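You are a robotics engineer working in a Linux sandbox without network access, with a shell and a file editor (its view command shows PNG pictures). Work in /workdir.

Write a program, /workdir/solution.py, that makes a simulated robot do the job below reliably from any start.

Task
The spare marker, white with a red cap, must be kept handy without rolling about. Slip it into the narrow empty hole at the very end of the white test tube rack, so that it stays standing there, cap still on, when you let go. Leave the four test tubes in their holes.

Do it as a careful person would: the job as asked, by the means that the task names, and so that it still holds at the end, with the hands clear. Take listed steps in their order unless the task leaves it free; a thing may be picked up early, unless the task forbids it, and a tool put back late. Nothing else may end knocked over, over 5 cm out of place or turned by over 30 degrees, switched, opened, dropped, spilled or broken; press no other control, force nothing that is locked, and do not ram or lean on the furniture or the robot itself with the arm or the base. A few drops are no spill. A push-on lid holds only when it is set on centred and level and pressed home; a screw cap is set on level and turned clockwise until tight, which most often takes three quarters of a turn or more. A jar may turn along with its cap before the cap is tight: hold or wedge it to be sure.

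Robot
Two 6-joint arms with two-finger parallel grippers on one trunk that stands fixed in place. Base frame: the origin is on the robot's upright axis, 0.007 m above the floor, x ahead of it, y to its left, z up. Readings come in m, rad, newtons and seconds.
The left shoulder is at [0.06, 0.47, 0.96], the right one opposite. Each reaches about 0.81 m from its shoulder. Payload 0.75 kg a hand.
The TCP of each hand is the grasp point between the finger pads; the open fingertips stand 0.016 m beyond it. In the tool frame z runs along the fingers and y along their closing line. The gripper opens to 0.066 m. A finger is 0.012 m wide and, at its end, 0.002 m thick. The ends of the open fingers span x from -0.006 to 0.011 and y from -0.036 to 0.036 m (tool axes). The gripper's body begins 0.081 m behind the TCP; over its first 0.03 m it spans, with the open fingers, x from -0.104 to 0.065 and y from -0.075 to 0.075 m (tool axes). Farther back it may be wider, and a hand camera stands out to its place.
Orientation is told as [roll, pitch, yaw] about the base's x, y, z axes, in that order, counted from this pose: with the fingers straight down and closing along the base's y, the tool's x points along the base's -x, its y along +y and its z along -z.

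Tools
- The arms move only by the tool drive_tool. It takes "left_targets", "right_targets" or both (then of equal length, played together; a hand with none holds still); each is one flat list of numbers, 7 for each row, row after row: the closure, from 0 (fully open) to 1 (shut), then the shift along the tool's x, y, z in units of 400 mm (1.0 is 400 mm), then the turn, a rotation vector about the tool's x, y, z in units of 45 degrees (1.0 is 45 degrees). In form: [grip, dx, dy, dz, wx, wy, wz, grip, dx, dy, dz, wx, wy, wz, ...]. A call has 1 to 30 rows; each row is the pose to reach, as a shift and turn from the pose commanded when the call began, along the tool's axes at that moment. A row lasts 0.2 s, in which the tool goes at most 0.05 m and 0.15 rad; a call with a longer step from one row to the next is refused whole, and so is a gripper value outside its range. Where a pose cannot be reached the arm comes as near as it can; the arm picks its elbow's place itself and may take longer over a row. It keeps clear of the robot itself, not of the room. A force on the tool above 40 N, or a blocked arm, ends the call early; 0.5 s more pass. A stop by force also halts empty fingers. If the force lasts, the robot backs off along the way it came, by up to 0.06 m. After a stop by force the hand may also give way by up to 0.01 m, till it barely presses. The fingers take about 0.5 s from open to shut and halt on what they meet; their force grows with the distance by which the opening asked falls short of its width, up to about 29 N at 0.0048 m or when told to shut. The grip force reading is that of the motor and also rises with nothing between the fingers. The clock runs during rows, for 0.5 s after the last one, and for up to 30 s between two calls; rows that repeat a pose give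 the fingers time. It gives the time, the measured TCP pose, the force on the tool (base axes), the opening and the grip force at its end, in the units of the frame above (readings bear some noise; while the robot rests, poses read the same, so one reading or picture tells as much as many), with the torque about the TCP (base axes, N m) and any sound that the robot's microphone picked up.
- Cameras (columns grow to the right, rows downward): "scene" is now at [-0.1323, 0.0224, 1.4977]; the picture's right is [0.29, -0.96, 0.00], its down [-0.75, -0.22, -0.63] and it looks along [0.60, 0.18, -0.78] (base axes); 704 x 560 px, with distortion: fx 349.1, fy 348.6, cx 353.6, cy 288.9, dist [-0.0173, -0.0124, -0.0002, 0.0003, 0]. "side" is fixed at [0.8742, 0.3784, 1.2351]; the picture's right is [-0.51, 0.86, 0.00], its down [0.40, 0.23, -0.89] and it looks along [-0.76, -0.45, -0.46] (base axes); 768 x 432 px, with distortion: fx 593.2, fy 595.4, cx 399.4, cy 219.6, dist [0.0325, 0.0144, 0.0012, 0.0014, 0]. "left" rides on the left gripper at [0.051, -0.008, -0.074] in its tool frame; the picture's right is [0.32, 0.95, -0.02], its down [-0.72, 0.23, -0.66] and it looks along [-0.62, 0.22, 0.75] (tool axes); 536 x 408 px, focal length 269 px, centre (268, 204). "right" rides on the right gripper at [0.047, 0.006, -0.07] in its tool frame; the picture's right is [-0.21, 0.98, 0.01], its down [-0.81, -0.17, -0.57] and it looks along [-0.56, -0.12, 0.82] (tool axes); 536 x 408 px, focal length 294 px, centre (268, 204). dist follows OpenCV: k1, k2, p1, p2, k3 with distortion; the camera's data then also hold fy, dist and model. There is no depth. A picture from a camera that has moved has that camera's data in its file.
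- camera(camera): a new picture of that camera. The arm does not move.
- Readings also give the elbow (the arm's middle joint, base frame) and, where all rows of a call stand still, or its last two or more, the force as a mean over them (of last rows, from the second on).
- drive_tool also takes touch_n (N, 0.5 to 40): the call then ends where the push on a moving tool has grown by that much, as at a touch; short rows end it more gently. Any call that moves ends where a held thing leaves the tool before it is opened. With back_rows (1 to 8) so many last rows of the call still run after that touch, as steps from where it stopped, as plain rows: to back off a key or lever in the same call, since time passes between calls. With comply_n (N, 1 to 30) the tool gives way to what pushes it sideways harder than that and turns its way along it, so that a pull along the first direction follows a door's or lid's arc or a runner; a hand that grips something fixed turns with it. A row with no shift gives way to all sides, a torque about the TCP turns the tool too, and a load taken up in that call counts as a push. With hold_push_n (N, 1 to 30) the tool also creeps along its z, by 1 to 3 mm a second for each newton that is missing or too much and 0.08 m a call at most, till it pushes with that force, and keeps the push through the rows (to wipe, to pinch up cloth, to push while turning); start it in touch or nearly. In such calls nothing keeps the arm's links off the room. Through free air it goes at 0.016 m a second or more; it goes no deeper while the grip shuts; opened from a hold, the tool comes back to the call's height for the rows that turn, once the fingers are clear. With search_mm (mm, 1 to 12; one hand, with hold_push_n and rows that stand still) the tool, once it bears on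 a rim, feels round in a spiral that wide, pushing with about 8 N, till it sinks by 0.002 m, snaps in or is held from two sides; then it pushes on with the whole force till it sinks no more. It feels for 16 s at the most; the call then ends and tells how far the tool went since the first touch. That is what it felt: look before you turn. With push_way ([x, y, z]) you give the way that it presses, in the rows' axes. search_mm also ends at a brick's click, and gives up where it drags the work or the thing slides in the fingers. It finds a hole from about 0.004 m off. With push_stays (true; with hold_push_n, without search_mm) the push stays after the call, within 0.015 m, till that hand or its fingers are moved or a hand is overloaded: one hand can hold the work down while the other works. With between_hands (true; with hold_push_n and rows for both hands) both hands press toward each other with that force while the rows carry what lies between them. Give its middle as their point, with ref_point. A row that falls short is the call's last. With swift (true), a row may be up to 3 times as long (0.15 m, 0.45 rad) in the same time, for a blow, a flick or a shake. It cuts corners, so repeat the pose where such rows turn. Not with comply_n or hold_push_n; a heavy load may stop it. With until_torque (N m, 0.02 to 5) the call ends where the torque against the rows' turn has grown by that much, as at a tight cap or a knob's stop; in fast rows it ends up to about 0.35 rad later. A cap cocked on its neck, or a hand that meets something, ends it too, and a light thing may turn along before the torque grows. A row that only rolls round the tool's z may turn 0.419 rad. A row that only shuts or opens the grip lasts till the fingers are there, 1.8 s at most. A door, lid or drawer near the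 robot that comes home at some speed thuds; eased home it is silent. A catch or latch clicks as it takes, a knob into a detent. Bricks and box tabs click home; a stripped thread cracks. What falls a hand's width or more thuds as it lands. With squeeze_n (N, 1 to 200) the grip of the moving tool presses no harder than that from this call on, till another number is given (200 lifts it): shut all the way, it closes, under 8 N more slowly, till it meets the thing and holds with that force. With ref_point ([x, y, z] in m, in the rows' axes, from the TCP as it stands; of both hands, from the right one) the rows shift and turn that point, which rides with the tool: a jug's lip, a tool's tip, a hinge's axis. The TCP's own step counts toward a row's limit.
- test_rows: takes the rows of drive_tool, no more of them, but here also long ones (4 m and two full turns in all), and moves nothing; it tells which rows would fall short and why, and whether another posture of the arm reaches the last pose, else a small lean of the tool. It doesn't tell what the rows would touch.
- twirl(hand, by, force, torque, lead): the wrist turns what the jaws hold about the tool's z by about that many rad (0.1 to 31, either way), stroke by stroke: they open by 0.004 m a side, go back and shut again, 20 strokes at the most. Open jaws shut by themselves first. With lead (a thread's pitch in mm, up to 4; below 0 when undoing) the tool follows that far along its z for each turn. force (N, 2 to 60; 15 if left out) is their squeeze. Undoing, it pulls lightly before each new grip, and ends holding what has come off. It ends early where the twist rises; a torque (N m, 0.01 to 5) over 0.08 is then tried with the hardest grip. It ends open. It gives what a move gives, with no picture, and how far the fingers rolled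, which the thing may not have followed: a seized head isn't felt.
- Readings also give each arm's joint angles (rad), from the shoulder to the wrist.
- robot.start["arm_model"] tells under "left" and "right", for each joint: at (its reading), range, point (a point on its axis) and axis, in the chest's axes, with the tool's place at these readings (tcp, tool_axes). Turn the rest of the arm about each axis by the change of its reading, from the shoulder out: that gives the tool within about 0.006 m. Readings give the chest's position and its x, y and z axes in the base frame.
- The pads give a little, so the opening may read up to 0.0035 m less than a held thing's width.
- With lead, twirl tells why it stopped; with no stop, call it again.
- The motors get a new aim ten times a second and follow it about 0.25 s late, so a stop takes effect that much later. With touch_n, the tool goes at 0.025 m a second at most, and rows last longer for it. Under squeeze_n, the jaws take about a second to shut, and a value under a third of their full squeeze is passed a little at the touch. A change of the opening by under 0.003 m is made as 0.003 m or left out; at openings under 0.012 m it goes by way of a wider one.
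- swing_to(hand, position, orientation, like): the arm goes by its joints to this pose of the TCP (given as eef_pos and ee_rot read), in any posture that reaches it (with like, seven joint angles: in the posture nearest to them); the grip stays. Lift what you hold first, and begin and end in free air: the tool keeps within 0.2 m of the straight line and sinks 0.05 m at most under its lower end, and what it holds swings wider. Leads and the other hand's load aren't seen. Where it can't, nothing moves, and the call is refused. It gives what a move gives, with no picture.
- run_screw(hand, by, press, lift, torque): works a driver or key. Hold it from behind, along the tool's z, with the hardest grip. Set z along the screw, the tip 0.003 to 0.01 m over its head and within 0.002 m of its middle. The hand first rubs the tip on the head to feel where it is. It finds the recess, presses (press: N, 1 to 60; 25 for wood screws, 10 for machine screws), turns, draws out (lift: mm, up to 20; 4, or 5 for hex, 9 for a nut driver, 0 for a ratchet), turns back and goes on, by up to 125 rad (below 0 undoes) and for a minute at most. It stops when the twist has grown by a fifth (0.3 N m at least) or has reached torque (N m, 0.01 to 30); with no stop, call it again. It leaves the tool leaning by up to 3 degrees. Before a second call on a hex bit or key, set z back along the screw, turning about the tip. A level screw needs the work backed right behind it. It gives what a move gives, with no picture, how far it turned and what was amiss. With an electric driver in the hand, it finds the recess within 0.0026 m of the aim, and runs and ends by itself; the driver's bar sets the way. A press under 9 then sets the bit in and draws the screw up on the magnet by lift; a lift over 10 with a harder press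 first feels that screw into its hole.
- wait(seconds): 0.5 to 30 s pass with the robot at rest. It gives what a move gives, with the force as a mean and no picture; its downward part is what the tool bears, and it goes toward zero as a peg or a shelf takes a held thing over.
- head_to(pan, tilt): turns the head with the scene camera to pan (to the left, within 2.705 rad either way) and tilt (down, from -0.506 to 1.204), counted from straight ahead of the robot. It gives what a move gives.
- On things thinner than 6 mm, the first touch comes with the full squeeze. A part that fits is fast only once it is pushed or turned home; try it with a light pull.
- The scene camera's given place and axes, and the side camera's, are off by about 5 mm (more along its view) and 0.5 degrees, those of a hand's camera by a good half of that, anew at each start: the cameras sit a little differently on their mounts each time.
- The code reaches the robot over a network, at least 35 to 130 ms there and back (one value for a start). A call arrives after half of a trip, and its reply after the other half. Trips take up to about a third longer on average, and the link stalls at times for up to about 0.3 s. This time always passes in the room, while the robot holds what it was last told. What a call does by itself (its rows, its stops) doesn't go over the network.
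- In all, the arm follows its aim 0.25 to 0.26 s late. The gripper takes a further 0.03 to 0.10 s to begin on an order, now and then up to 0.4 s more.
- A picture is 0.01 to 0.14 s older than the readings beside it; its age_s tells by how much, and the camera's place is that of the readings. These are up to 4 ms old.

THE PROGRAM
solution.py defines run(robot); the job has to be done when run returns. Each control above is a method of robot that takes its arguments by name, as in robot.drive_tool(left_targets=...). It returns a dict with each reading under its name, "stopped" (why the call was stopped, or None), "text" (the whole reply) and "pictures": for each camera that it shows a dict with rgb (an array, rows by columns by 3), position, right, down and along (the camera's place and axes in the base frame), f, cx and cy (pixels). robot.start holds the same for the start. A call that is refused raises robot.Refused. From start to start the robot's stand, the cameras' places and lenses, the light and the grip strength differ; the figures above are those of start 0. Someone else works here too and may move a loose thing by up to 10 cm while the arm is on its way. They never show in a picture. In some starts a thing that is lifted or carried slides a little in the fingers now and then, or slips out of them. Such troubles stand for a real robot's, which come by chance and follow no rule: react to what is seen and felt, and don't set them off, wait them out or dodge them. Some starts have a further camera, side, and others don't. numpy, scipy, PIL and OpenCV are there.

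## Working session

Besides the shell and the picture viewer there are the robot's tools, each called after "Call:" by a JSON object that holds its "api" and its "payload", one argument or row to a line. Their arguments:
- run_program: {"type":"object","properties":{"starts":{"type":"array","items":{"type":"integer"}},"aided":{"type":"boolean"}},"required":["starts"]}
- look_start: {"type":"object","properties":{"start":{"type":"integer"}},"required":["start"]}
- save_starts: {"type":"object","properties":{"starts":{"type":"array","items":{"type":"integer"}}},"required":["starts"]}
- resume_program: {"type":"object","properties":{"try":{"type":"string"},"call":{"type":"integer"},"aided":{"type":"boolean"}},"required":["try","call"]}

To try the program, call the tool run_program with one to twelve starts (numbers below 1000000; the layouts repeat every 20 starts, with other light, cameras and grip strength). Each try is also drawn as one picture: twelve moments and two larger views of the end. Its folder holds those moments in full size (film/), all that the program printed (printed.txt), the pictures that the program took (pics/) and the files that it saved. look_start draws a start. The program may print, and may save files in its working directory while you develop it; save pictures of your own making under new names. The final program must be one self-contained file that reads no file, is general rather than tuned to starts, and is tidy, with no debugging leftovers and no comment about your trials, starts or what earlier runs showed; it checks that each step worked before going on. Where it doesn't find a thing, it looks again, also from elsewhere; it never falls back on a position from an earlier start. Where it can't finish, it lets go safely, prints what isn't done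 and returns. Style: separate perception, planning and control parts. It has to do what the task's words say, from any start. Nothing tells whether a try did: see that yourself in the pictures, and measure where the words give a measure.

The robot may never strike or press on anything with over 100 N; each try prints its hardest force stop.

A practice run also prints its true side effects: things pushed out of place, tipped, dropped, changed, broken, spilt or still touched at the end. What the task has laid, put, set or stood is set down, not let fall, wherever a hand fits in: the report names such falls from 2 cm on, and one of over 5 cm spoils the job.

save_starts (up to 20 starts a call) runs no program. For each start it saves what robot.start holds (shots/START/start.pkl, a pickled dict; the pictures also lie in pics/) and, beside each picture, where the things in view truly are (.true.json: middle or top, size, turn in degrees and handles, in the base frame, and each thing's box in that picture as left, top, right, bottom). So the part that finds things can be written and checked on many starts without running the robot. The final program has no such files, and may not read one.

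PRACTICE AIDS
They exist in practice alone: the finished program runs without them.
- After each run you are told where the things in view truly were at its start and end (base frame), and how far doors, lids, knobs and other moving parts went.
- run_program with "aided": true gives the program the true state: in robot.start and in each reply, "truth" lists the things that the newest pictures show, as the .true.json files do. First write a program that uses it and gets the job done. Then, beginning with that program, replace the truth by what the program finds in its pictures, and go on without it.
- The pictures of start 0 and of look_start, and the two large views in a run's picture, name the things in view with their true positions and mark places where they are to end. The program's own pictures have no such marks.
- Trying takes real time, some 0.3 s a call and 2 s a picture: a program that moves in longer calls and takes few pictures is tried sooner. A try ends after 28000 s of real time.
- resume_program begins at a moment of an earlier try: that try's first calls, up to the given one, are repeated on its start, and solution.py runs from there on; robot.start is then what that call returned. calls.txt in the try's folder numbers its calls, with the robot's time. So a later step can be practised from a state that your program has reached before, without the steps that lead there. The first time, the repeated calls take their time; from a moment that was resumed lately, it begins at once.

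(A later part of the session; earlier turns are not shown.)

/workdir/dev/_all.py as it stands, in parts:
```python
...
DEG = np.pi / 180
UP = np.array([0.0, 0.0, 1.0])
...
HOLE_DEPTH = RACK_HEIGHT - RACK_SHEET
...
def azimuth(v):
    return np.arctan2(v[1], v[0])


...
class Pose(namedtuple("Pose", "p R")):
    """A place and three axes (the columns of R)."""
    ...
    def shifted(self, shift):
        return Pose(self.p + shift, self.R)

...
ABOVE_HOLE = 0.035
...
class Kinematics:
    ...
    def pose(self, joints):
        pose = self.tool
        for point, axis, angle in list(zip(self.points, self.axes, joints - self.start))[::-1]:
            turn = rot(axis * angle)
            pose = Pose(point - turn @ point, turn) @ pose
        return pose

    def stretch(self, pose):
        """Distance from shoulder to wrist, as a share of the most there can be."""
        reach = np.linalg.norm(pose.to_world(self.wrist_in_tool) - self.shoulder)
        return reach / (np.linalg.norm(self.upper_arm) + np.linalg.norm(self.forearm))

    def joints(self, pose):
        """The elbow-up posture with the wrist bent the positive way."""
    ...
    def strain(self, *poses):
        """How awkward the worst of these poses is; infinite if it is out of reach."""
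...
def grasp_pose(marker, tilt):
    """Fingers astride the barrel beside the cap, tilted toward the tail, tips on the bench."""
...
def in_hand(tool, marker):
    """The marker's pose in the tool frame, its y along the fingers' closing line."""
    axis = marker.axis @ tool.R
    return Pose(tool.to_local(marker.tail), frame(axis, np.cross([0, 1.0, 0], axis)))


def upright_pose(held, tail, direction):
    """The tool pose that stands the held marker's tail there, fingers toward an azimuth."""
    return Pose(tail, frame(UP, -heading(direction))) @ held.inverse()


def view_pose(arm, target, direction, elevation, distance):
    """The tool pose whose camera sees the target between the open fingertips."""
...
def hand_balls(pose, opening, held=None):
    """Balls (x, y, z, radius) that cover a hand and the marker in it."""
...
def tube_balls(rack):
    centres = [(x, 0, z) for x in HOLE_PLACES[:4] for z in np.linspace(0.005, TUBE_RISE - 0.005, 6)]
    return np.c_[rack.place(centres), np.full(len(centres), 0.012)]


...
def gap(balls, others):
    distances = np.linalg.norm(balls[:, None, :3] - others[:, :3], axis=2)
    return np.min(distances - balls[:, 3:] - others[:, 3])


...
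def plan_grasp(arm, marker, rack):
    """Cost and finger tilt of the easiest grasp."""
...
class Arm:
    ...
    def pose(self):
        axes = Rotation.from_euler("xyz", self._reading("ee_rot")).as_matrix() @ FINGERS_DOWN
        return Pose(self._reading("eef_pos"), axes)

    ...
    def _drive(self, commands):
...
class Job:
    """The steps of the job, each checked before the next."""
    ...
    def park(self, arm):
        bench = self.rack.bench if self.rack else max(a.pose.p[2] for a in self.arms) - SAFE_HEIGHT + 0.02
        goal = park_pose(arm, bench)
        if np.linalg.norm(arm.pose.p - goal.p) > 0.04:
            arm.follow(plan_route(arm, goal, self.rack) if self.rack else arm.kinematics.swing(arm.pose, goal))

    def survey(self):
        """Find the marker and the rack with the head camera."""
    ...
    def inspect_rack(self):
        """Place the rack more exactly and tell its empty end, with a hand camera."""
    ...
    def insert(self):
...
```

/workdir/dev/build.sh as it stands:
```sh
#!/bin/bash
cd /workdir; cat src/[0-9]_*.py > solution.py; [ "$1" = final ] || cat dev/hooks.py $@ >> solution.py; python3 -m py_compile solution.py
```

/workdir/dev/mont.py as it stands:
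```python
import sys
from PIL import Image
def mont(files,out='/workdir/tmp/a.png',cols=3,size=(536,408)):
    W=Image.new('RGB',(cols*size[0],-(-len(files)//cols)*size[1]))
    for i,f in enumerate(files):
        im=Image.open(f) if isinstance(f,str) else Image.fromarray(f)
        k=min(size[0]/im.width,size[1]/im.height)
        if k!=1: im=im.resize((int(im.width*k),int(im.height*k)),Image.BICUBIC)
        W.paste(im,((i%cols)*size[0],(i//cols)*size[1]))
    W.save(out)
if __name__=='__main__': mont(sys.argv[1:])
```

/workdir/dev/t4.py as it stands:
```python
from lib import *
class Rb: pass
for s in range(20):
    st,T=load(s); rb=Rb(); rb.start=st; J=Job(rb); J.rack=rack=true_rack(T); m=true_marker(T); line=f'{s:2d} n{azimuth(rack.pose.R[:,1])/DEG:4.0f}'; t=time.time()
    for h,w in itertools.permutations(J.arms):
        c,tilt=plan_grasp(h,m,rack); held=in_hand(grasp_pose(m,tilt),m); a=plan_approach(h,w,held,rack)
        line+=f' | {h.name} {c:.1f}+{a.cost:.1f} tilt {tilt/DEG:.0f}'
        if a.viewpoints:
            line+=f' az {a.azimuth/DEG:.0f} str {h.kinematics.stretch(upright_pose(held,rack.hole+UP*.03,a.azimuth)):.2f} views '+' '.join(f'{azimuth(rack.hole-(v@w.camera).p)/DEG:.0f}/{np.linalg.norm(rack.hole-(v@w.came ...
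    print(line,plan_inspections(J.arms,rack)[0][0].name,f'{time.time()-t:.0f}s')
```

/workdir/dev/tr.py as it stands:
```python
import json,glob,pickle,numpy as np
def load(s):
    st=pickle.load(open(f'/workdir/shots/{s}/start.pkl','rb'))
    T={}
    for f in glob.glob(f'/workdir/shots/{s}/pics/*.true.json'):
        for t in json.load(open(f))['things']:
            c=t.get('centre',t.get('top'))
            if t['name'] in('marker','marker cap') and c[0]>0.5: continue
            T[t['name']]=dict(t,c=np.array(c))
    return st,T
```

View /workdir/tmp/a.png

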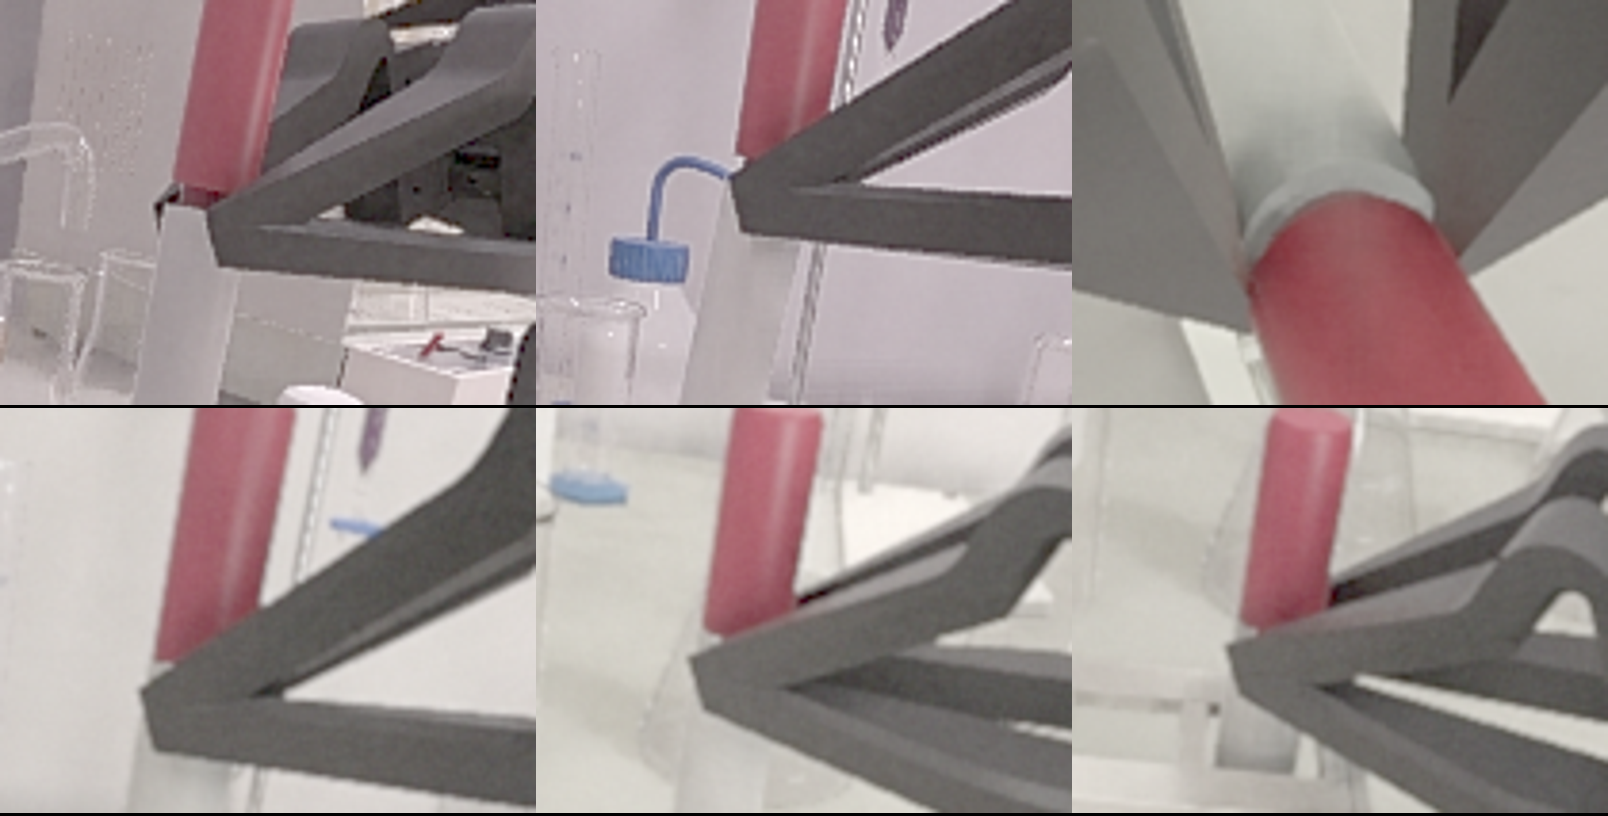

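```bash
cd /workdir && python3 - <<'E'
import sys; sys.path.insert(0,'/workdir/dev')
from lib import *
ims=[]
for s,i in ((0,22),(2,21),(7,22),(7,25),(8,21),(8,23)):
    L=pickle.load(open(f'runs/007_start{s}/log.pkl','rb'))
    ims+=[list(L[i][2]['pictures'].values())[0]['rgb']]
mont(ims,size=(402,306))
L=pickle.load(open(f'runs/007_start4/log.pkl','rb'))
for e in L[:8]: print(e[0],list(e[1].items())[0][0], e[1].get('camera'))
print(L[0][2]['arm_model']['right']['range'])
E
python3 dev/t4.py
```

```text
 0 n   3 | left 0.2+3.7 tilt 25 az -5 str 0.71 views 55/0.27 85/0.23 | right 0.0+5.4 tilt 25 az 70 str 0.94 views -45/0.23 -10/0.23 left 0s
 1 n   1 | left 0.1+inf tilt 25 | right 0.0+6.1 tilt 25 az 70 str 0.94 views -45/0.23 -10/0.23 left 0s
 2 n  -1 | left 2.5+1.6 tilt 25 az -5 str 0.70 views 50/0.27 90/0.23 | right 0.0+1.3 tilt 25 az 80 str 0.87 views -45/0.23 0/0.23 left 0s
 3 n  11 | left 0.6+inf tilt 25 | right 0.0+4.5 tilt 25 az 70 str 0.92 views 10/0.27 -30/0.23 left 0s
 4 n -11 | left 0.2+5.2 tilt 25 az -15 str 0.65 views 50/0.27 75/0.23 | right 0.1+8.1 tilt 25 az 65 str 0.97 views -55/0.23 -15/0.23 left 0s
 5 n  11 | left inf+5.7 tilt 21 az 5 str 0.93 views 70/0.27 100/0.23 | right 0.0+1.3 tilt 25 az 85 str 0.83 views -35/0.23 0/0.23 left 0s
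 6 n -13 | left 4.1+1.3 tilt 25 az -20 str 0.74 views 100/0.23 60/0.22 | right 0.0+0.4 tilt 25 az 85 str 0.80 views -60/0.23 0/0.22 left 0s
 7 n   1 | left 0.0+3.8 tilt 25 az -5 str 0.67 views 60/0.27 90/0.23 | right 0.0+2.8 tilt 25 az 75 str 0.90 views -45/0.23 -5/0.23 left 0s
 8 n  -2 | left 3.3+1.5 tilt 25 az -10 str 0.82 views 45/0.27 85/0.22 | right 0.0+0.7 tilt 25 az 80 str 0.83 views -50/0.23 -5/0.23 left 0s
 9 n -10 | left 0.5+1.5 tilt 25 az -15 str 0.62 views 40/0.27 80/0.23 | right 0.0+1.8 tilt 25 az 80 str 0.89 views -55/0.23 -5/0.23 left 0s
10 n -21 | left 3.9+1.2 tilt 25 az -25 str 0.67 views 95/0.23 55/0.23 | right 0.0+0.4 tilt 25 az 85 str 0.83 views -60/0.22 0/0.23 left 0s
11 n  -1 | left 0.0+3.3 tilt 25 az -10 str 0.64 views 55/0.27 85/0.23 | right 0.0+3.0 tilt 25 az 75 str 0.90 views -45/0.23 -5/0.22 left 0s
12 n   0 | left 0.6+2.2 tilt 25 az -10 str 0.69 views 55/0.27 90/0.23 | right 0.0+1.0 tilt 25 az 80 str 0.85 views -45/0.22 0/0.23 left 0s
13 n  -3 | left 0.1+3.3 tilt 25 az -10 str 0.63 views 55/0.27 85/0.23 | right 0.0+3.7 tilt 25 az 75 str 0.92 views -50/0.22 -5/0.23 left 0s
14 n  15 | left 2.3+4.6 tilt 25 az 5 str 0.83 views 65/0.27 90/0.23 | right 0.0+2.8 tilt 25 az 70 str 0.89 views 10/0.27 -30/0.23 left 0s
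15 n   8 | left 3.0+2.2 tilt 25 az 0 str 0.79 views 65/0.27 100/0.23 | right 0.0+0.8 tilt 25 az 85 str 0.83 views -40/0.23 5/0.23 left 0s
16 n -10 | left 0.0+2.0 tilt 25 az -15 str 0.56 views 45/0.27 80/0.22 | right 0.0+2.4 tilt 25 az 80 str 0.90 views -55/0.23 -5/0.23 left 0s
17 n   1 | left 1.0+2.6 tilt 25 az -5 str 0.66 views 55/0.27 85/0.23 | right 0.0+2.9 tilt 25 az 75 str 0.90 views -45/0.23 -5/0.23 left 0s
18 n  21 | left 0.0+inf tilt 25 | right 0.0+6.5 tilt 25 az 75 str 0.95 views 15/0.27 -25/0.23 left 0s
19 n  19 | left 0.5+inf tilt 25 | right 0.0+3.6 tilt 25 az 75 str 0.91 views 15/0.27 -25/0.22 left 0sTraceback (most recent call last):
  File "<stdin>", line 9, in <module>
IndexError: list index out of range
```

View /workdir/tmp/a.png

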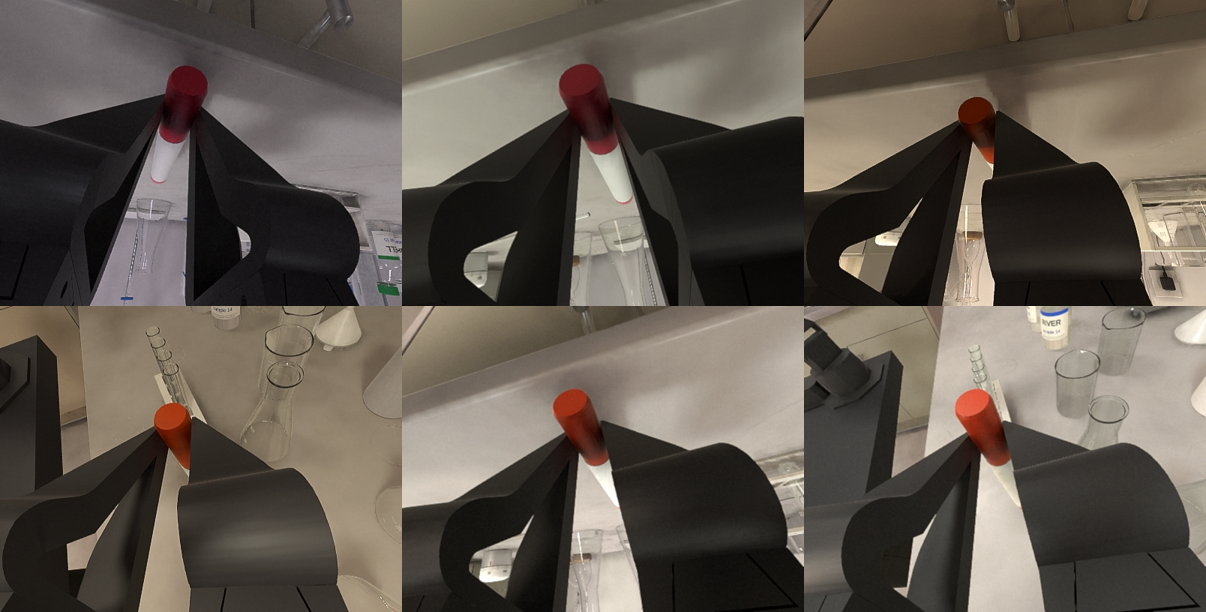

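```bash
cd /workdir && cat dev/t4.py; cat > dev/replay.py <<'E'
import sys; sys.path.insert(0,'/workdir/dev')
from lib import *
class Replay:
    class Refused(Exception): pass
    def __init__(s,run): s.L=pickle.load(open(f'/workdir/runs/{run}/log.pkl','rb')); s.start=s.L[0][2]; s.i=0
    def __getattr__(s,n):
        def f(**kw):
            s.i+=1; assert s.L[s.i][0]==n,(s.i,n,s.L[s.i][0]); return s.L[s.i][2]
        return f
E
python3 - <<'E'
import sys; sys.path.insert(0,'/workdir/dev')
from replay import *
r=Replay('007_start4'); j=Job(r); m=j.survey(); j.inspect_rack()
print(j.rack.hole*1e3, azimuth(j.rack.pose.R[:,0])/DEG, np.array(r.start['arm_model']['right']['range'])/DEG)
L,R=j.arms; print(R.camera.p*1e3, R.kinematics.wrist_in_tool, np.linalg.norm(R.kinematics.upper_arm),np.linalg.norm(R.kinematics.forearm))
held=in_hand(grasp_pose(m,25*DEG),m); rack=j.rack
print(plan_grasp(L,m,rack),plan_grasp(R,m,rack))
for d in (-40,-30,-20,-10,0):
    hover, seated = (upright_pose(held, rack.hole + UP * h, d*DEG) for h in (ABOVE_HOLE, -HOLE_DEPTH))
    print(d,L.kinematics.strain(hover,seated),gap(hand_balls(seated, 0.03), tube_balls(rack)))
hover, seated = (upright_pose(held, rack.hole + UP * h, -15*DEG) for h in (ABOVE_HOLE, -HOLE_DEPTH))
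for el,di in ((34,.225),(38,.27),(48,.25)):
  for look in range(30,121,15):
    p=view_pose(R,rack.hole,look*DEG,el*DEG,di); b=hand_balls(p,.066)
    print(el,look,round(R.kinematics.stretch(p),2),np.round(R.kinematics.joints(p)/DEG),round(R.kinematics.strain(p),1),round(gap(b,hand_balls(hover,.016,held)),3))
E
```

```text
from lib import *
class Rb: pass
for s in range(20):
    st,T=load(s); rb=Rb(); rb.start=st; J=Job(rb); J.rack=rack=true_rack(T); m=true_marker(T); line=f'{s:2d} n{azimuth(rack.pose.R[:,1])/DEG:4.0f}'; t=time.time()
    for h,w in itertools.permutations(J.arms):
        c,tilt=plan_grasp(h,m,rack); held=in_hand(grasp_pose(m,tilt),m); a=plan_approach(h,w,held,rack)
        line+=f' | {h.name} {c:.1f}+{a.cost:.1f} tilt {tilt/DEG:.0f}'
        if a.viewpoints:
            line+=f' az {a.azimuth/DEG:.0f} str {h.kinematics.stretch(upright_pose(held,rack.hole+UP*.03,a.azimuth)):.2f} views '+' '.join(f'{azimuth(rack.hole-(v@w.camera).p)/DEG:.0f}/{np.linalg.norm(rack.hole-(v@w.camera).p):.2f}' for v in a.viewpoints)
    print(line,plan_inspections(J.arms,rack)[0][0].name,f'{time.time()-t:.0f}s')
[489.37 162.38 885.18] -98.36764987130042 [[-175.  175.]
 [-104.   70.]
 [   0.    0.]
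 [   2.  178.]
 [-175.  175.]
 [-105.  126.]
 [-175.  175.]]
[ 51.64   7.79 -71.02] [-0.   0.  -0.2] 0.30580749495636894 0.30003502181785646
(np.float64(0.15067147420747326), np.float64(0.4363323129985824)) (np.float64(0.06825528428066359), np.float64(0.4363323129985824))
-40 inf -0.005858484230375237
-30 inf 0.0026381328064463
-20 0.529122263348176 0.009283051782219803
-10 0.0 0.014114051246564
0 0.0 0.016163187443449276
34 30 1.0 [ 64.  61.   0.  11. -15.  80.  27.] inf -0.014
34 45 0.97 [59. 46.  0. 40. -5. 62.  9.] 4.8 0.006
34 60 0.97 [ 53.  46.   0.  40.   7.  63. -14.] 4.7 0.029
34 75 1.0 [ 48.  56.   0.  20.  17.  76. -33.] inf 0.052
34 90 1.05 [ 44.  62.   0.  11.  25.  86. -49.] inf 0.064
34 105 1.13 [ 41.  63.   0.  11.  30.  93. -64.] inf 0.072
34 120 1.21 [ 40.  64.   0.  11.  32. 100. -79.] inf 0.072
38 30 1.0 [ 65.  57.   0.  11. -13.  87.  27.] inf 0.012
38 45 0.97 [59. 42.  0. 40. -4. 71.  9.] 4.8 0.024
38 60 0.97 [ 53.  41.   0.  41.   6.  71. -14.] 4.6 0.048
38 75 1.0 [ 47.  52.   0.  20.  15.  84. -32.] inf 0.072
38 90 1.06 [ 43.  58.   0.  11.  22.  93. -49.] inf 0.086
38 105 1.13 [ 40.  59.   0.  11.  27.  99. -65.] inf 0.097
38 120 1.22 [ 39.  61.   0.  11.  29. 105. -79.] inf 0.107
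48 30 1.11 [62. 57.  0. 11. -7. 95. 23.] inf -0.028
48 45 1.08 [58. 57.  0. 11. -2. 94.  6.] inf -0.022
48 60 1.08 [ 54.  57.   0.  11.   4.  95. -12.] inf 0.006
48 75 1.1 [ 50.  57.   0.  11.   9.  96. -29.] inf 0.024
48 90 1.14 [ 47.  58.   0.  11.  14.  99. -46.] inf 0.034
48 105 1.19 [ 45.  59.   0.  11.  17. 102. -62.] inf 0.043
48 120 1.25 [ 44.  60.   0.  11.  19. 106. -77.] inf 0.051
```

```bash
cd /workdir && python3 - <<'E'
import sys; sys.path.insert(0,'/workdir/dev')
from lib import *
import re,collections
C=collections.Counter()
for f in glob.glob('runs/00[67]*/log.pkl'):
    L=pickle.load(open(f,'rb'))
    for n,kw,o in L[1:]:
        for l in o['text'].split('\n'):
            C[(n,re.sub(r'-?[\d.]+','#',l)[:110])]+=1
for k,v in C.items():
    if not re.match(r'(left|right)_',k[1]): print(v,k)
print(L[1][2].keys())
E
cat > dev/exp4.py <<'E'

def run(robot):
    job=Job(robot); L,R=job.arms
    job.park(L); job.park(R)
    def show(t): print(t,R.command.p*1e3,R.pose.p*1e3,[l[:260] for l in job.link.readings['text'].split('\n') if not l.startswith(('left_','right_','chest','head','time'))])
    show('park'); home=R.command
    for name,g in (('far',home.shifted(np.array([0.12,0.55,0.05]))),('back',home)):
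        try: R._drive([g])
        except Setback as s: print('SB',s)
        show(name)
    L._drive([Pose(np.array([0.3,0.05,home.p[2]]),home.R)])
    for name,g in (('into',Pose(np.array([0.3,-0.06,home.p[2]]),home.R)),('back',home)):
        try: R._drive([g])
        except Setback as s: print('SB',s)
        show(name)
E
dev/build.sh dev/exp4.py
```

```text
382 ('drive_tool', 'time_s: #')
77 ('drive_tool', "left joints allow a turn about the tool's z of: [#, #]")
382 ('drive_tool', 'chest position: [#, #, #]')
382 ('drive_tool', 'chest axes: [[#, #, #], [#, #, #], [#, #, #]]')
382 ('drive_tool', 'head pan, tilt: [#, #]')
305 ('drive_tool', "right joints allow a turn about the tool's z of: [#, #]")
15 ('head_to', 'time_s: #')
15 ('head_to', 'chest position: [#, #, #]')
15 ('head_to', 'chest axes: [[#, #, #], [#, #, #], [#, #, #]]')
15 ('head_to', 'head pan, tilt: [#, #]')
129 ('camera', 'taken')
1 ('drive_tool', 'heard: pop')
2 ('drive_tool', 'stopped in row # (right hand): the held thing left the tool; the commanded pose is now the measured one')
dict_keys(['stopped', 'text', 'time_s', 'left_eef_pos', 'left_ee_rot', 'left_wrist_force', 'left_wrist_torque', 'left_gripper_width', 'left_finger_force', 'left_joint angles', 'left_elbow', 'right_eef_pos', 'right_ee_rot', 'right_wrist_force', 'right_wrist_torque', 'right_gripper_width', 'right_finger_force', 'right_joint angles', 'right_elbow', "left joints allow a turn about the tool's z of", 'chest position', 'chest axes', 'head pan, tilt', 'truth', 'pictures'])
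```

Call:
{"api": "run_program", "payload": {
  "starts": [1],
  "aided": true
}}

```text
start 1: the program crashed; ended at 13 s after 5 calls; force stops 1, the hardest at 42 N; side effects: none; picture: runs/008_start1/film.png
truly, at the start (base frame, m): marker middle [0.364, -0.003, 0.8], turned -89.0 degrees; sixth rack hole top [0.48, 0.139, 0.797], turned -89.0 degrees; test tube middle [0.476, 0.269, 0.872], turned -89.0 degrees; test tube middle [0.477, 0.243, 0.872], turned -89.0 degrees; test tube middle [0.478, 0.217, 0.872], turned -89.0 degrees; test tube middle [0.478, 0.191, 0.872], turned -89.0 degrees; marker cap middle [0.312, -0.004, 0.8], turned -89.0 degrees; test tube rack middle [0.478, 0.204, 0.83], turned -89.0 degrees; bottle cap middle [0.664, 0.48, 0.946], turned -66.0 degrees; stirring rod middle [0.541, -0.276, 0.796], turned -120.0 degrees; lab beaker middle [0.663, 0.224, 0.84], turned -76.0 degrees; conical flask middle [0.663, -0.134, 0.865], turned -104.0 degrees; bottle cap middle [0.622, 0.574, 0.946], turned -97.0 degrees; sample bottle middle [0.664, 0.48, 0.872], turned -66.0 degrees; sample bottle middle [0.622, 0.574, 0.872], turned -97.0 degrees; lab beaker middle [0.725, 0.393, 0.84], turned -64.0 degrees
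truly, at the end (base frame, m): marker middle [0.364, -0.003, 0.8], turned -89.0 degrees; sixth rack hole top [0.48, 0.139, 0.797], turned -89.0 degrees; test tube middle [0.478, 0.191, 0.872], turned -89.0 degrees; test tube middle [0.478, 0.217, 0.872], turned -89.0 degrees; marker cap middle [0.312, -0.004, 0.8], turned -89.0 degrees; test tube middle [0.477, 0.243, 0.872], turned -89.0 degrees; test tube middle [0.476, 0.269, 0.872], turned -89.0 degrees; test tube rack middle [0.478, 0.204, 0.83], turned -89.0 degrees
park [ 296.4 -331.5 1158.7] [ 299.3 -330.5 1156.6] ["right joints allow a turn about the tool's z of: [2.443, -3.491]"]
far [ 416.4  218.5 1208.7] [ 340.7 -134.2 1180.1] ['right hand out of reach, approached as far as the arm can: row 5 (row 5: joint 5 at its end (1 is at the shoulder); short by 0.012 m and 0.0 rad)', "right joints allow a turn about the tool's z of: [2.094, -3.84]"]
back [ 296.4 -331.5 1158.7] [ 217.3 -678.4 1116.7] ["right joints allow a turn about the tool's z of: [4.014, -2.094]"]
Traceback (most recent call last):
  File "solution.py", line 1208, in run
    L._drive([Pose(np.array([0.3,0.05,home.p[2]]),home.R)])
    ~~~~~~~~^^^^^^^^^^^^^^^^^^^^^^^^^^^^^^^^^^^^^^^^^^^^^^^
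  File "solution.py", line 837, in _drive
    raise Setback(f"the {self.name} arm was stopped: {reply['stopped']}")
<run_path>.Setback: the left arm was stopped: stopped in row 7 (left hand): the force on the tool passed its limit at 42 N (the readings are from after the stop); the commanded pose is now the measured one
```

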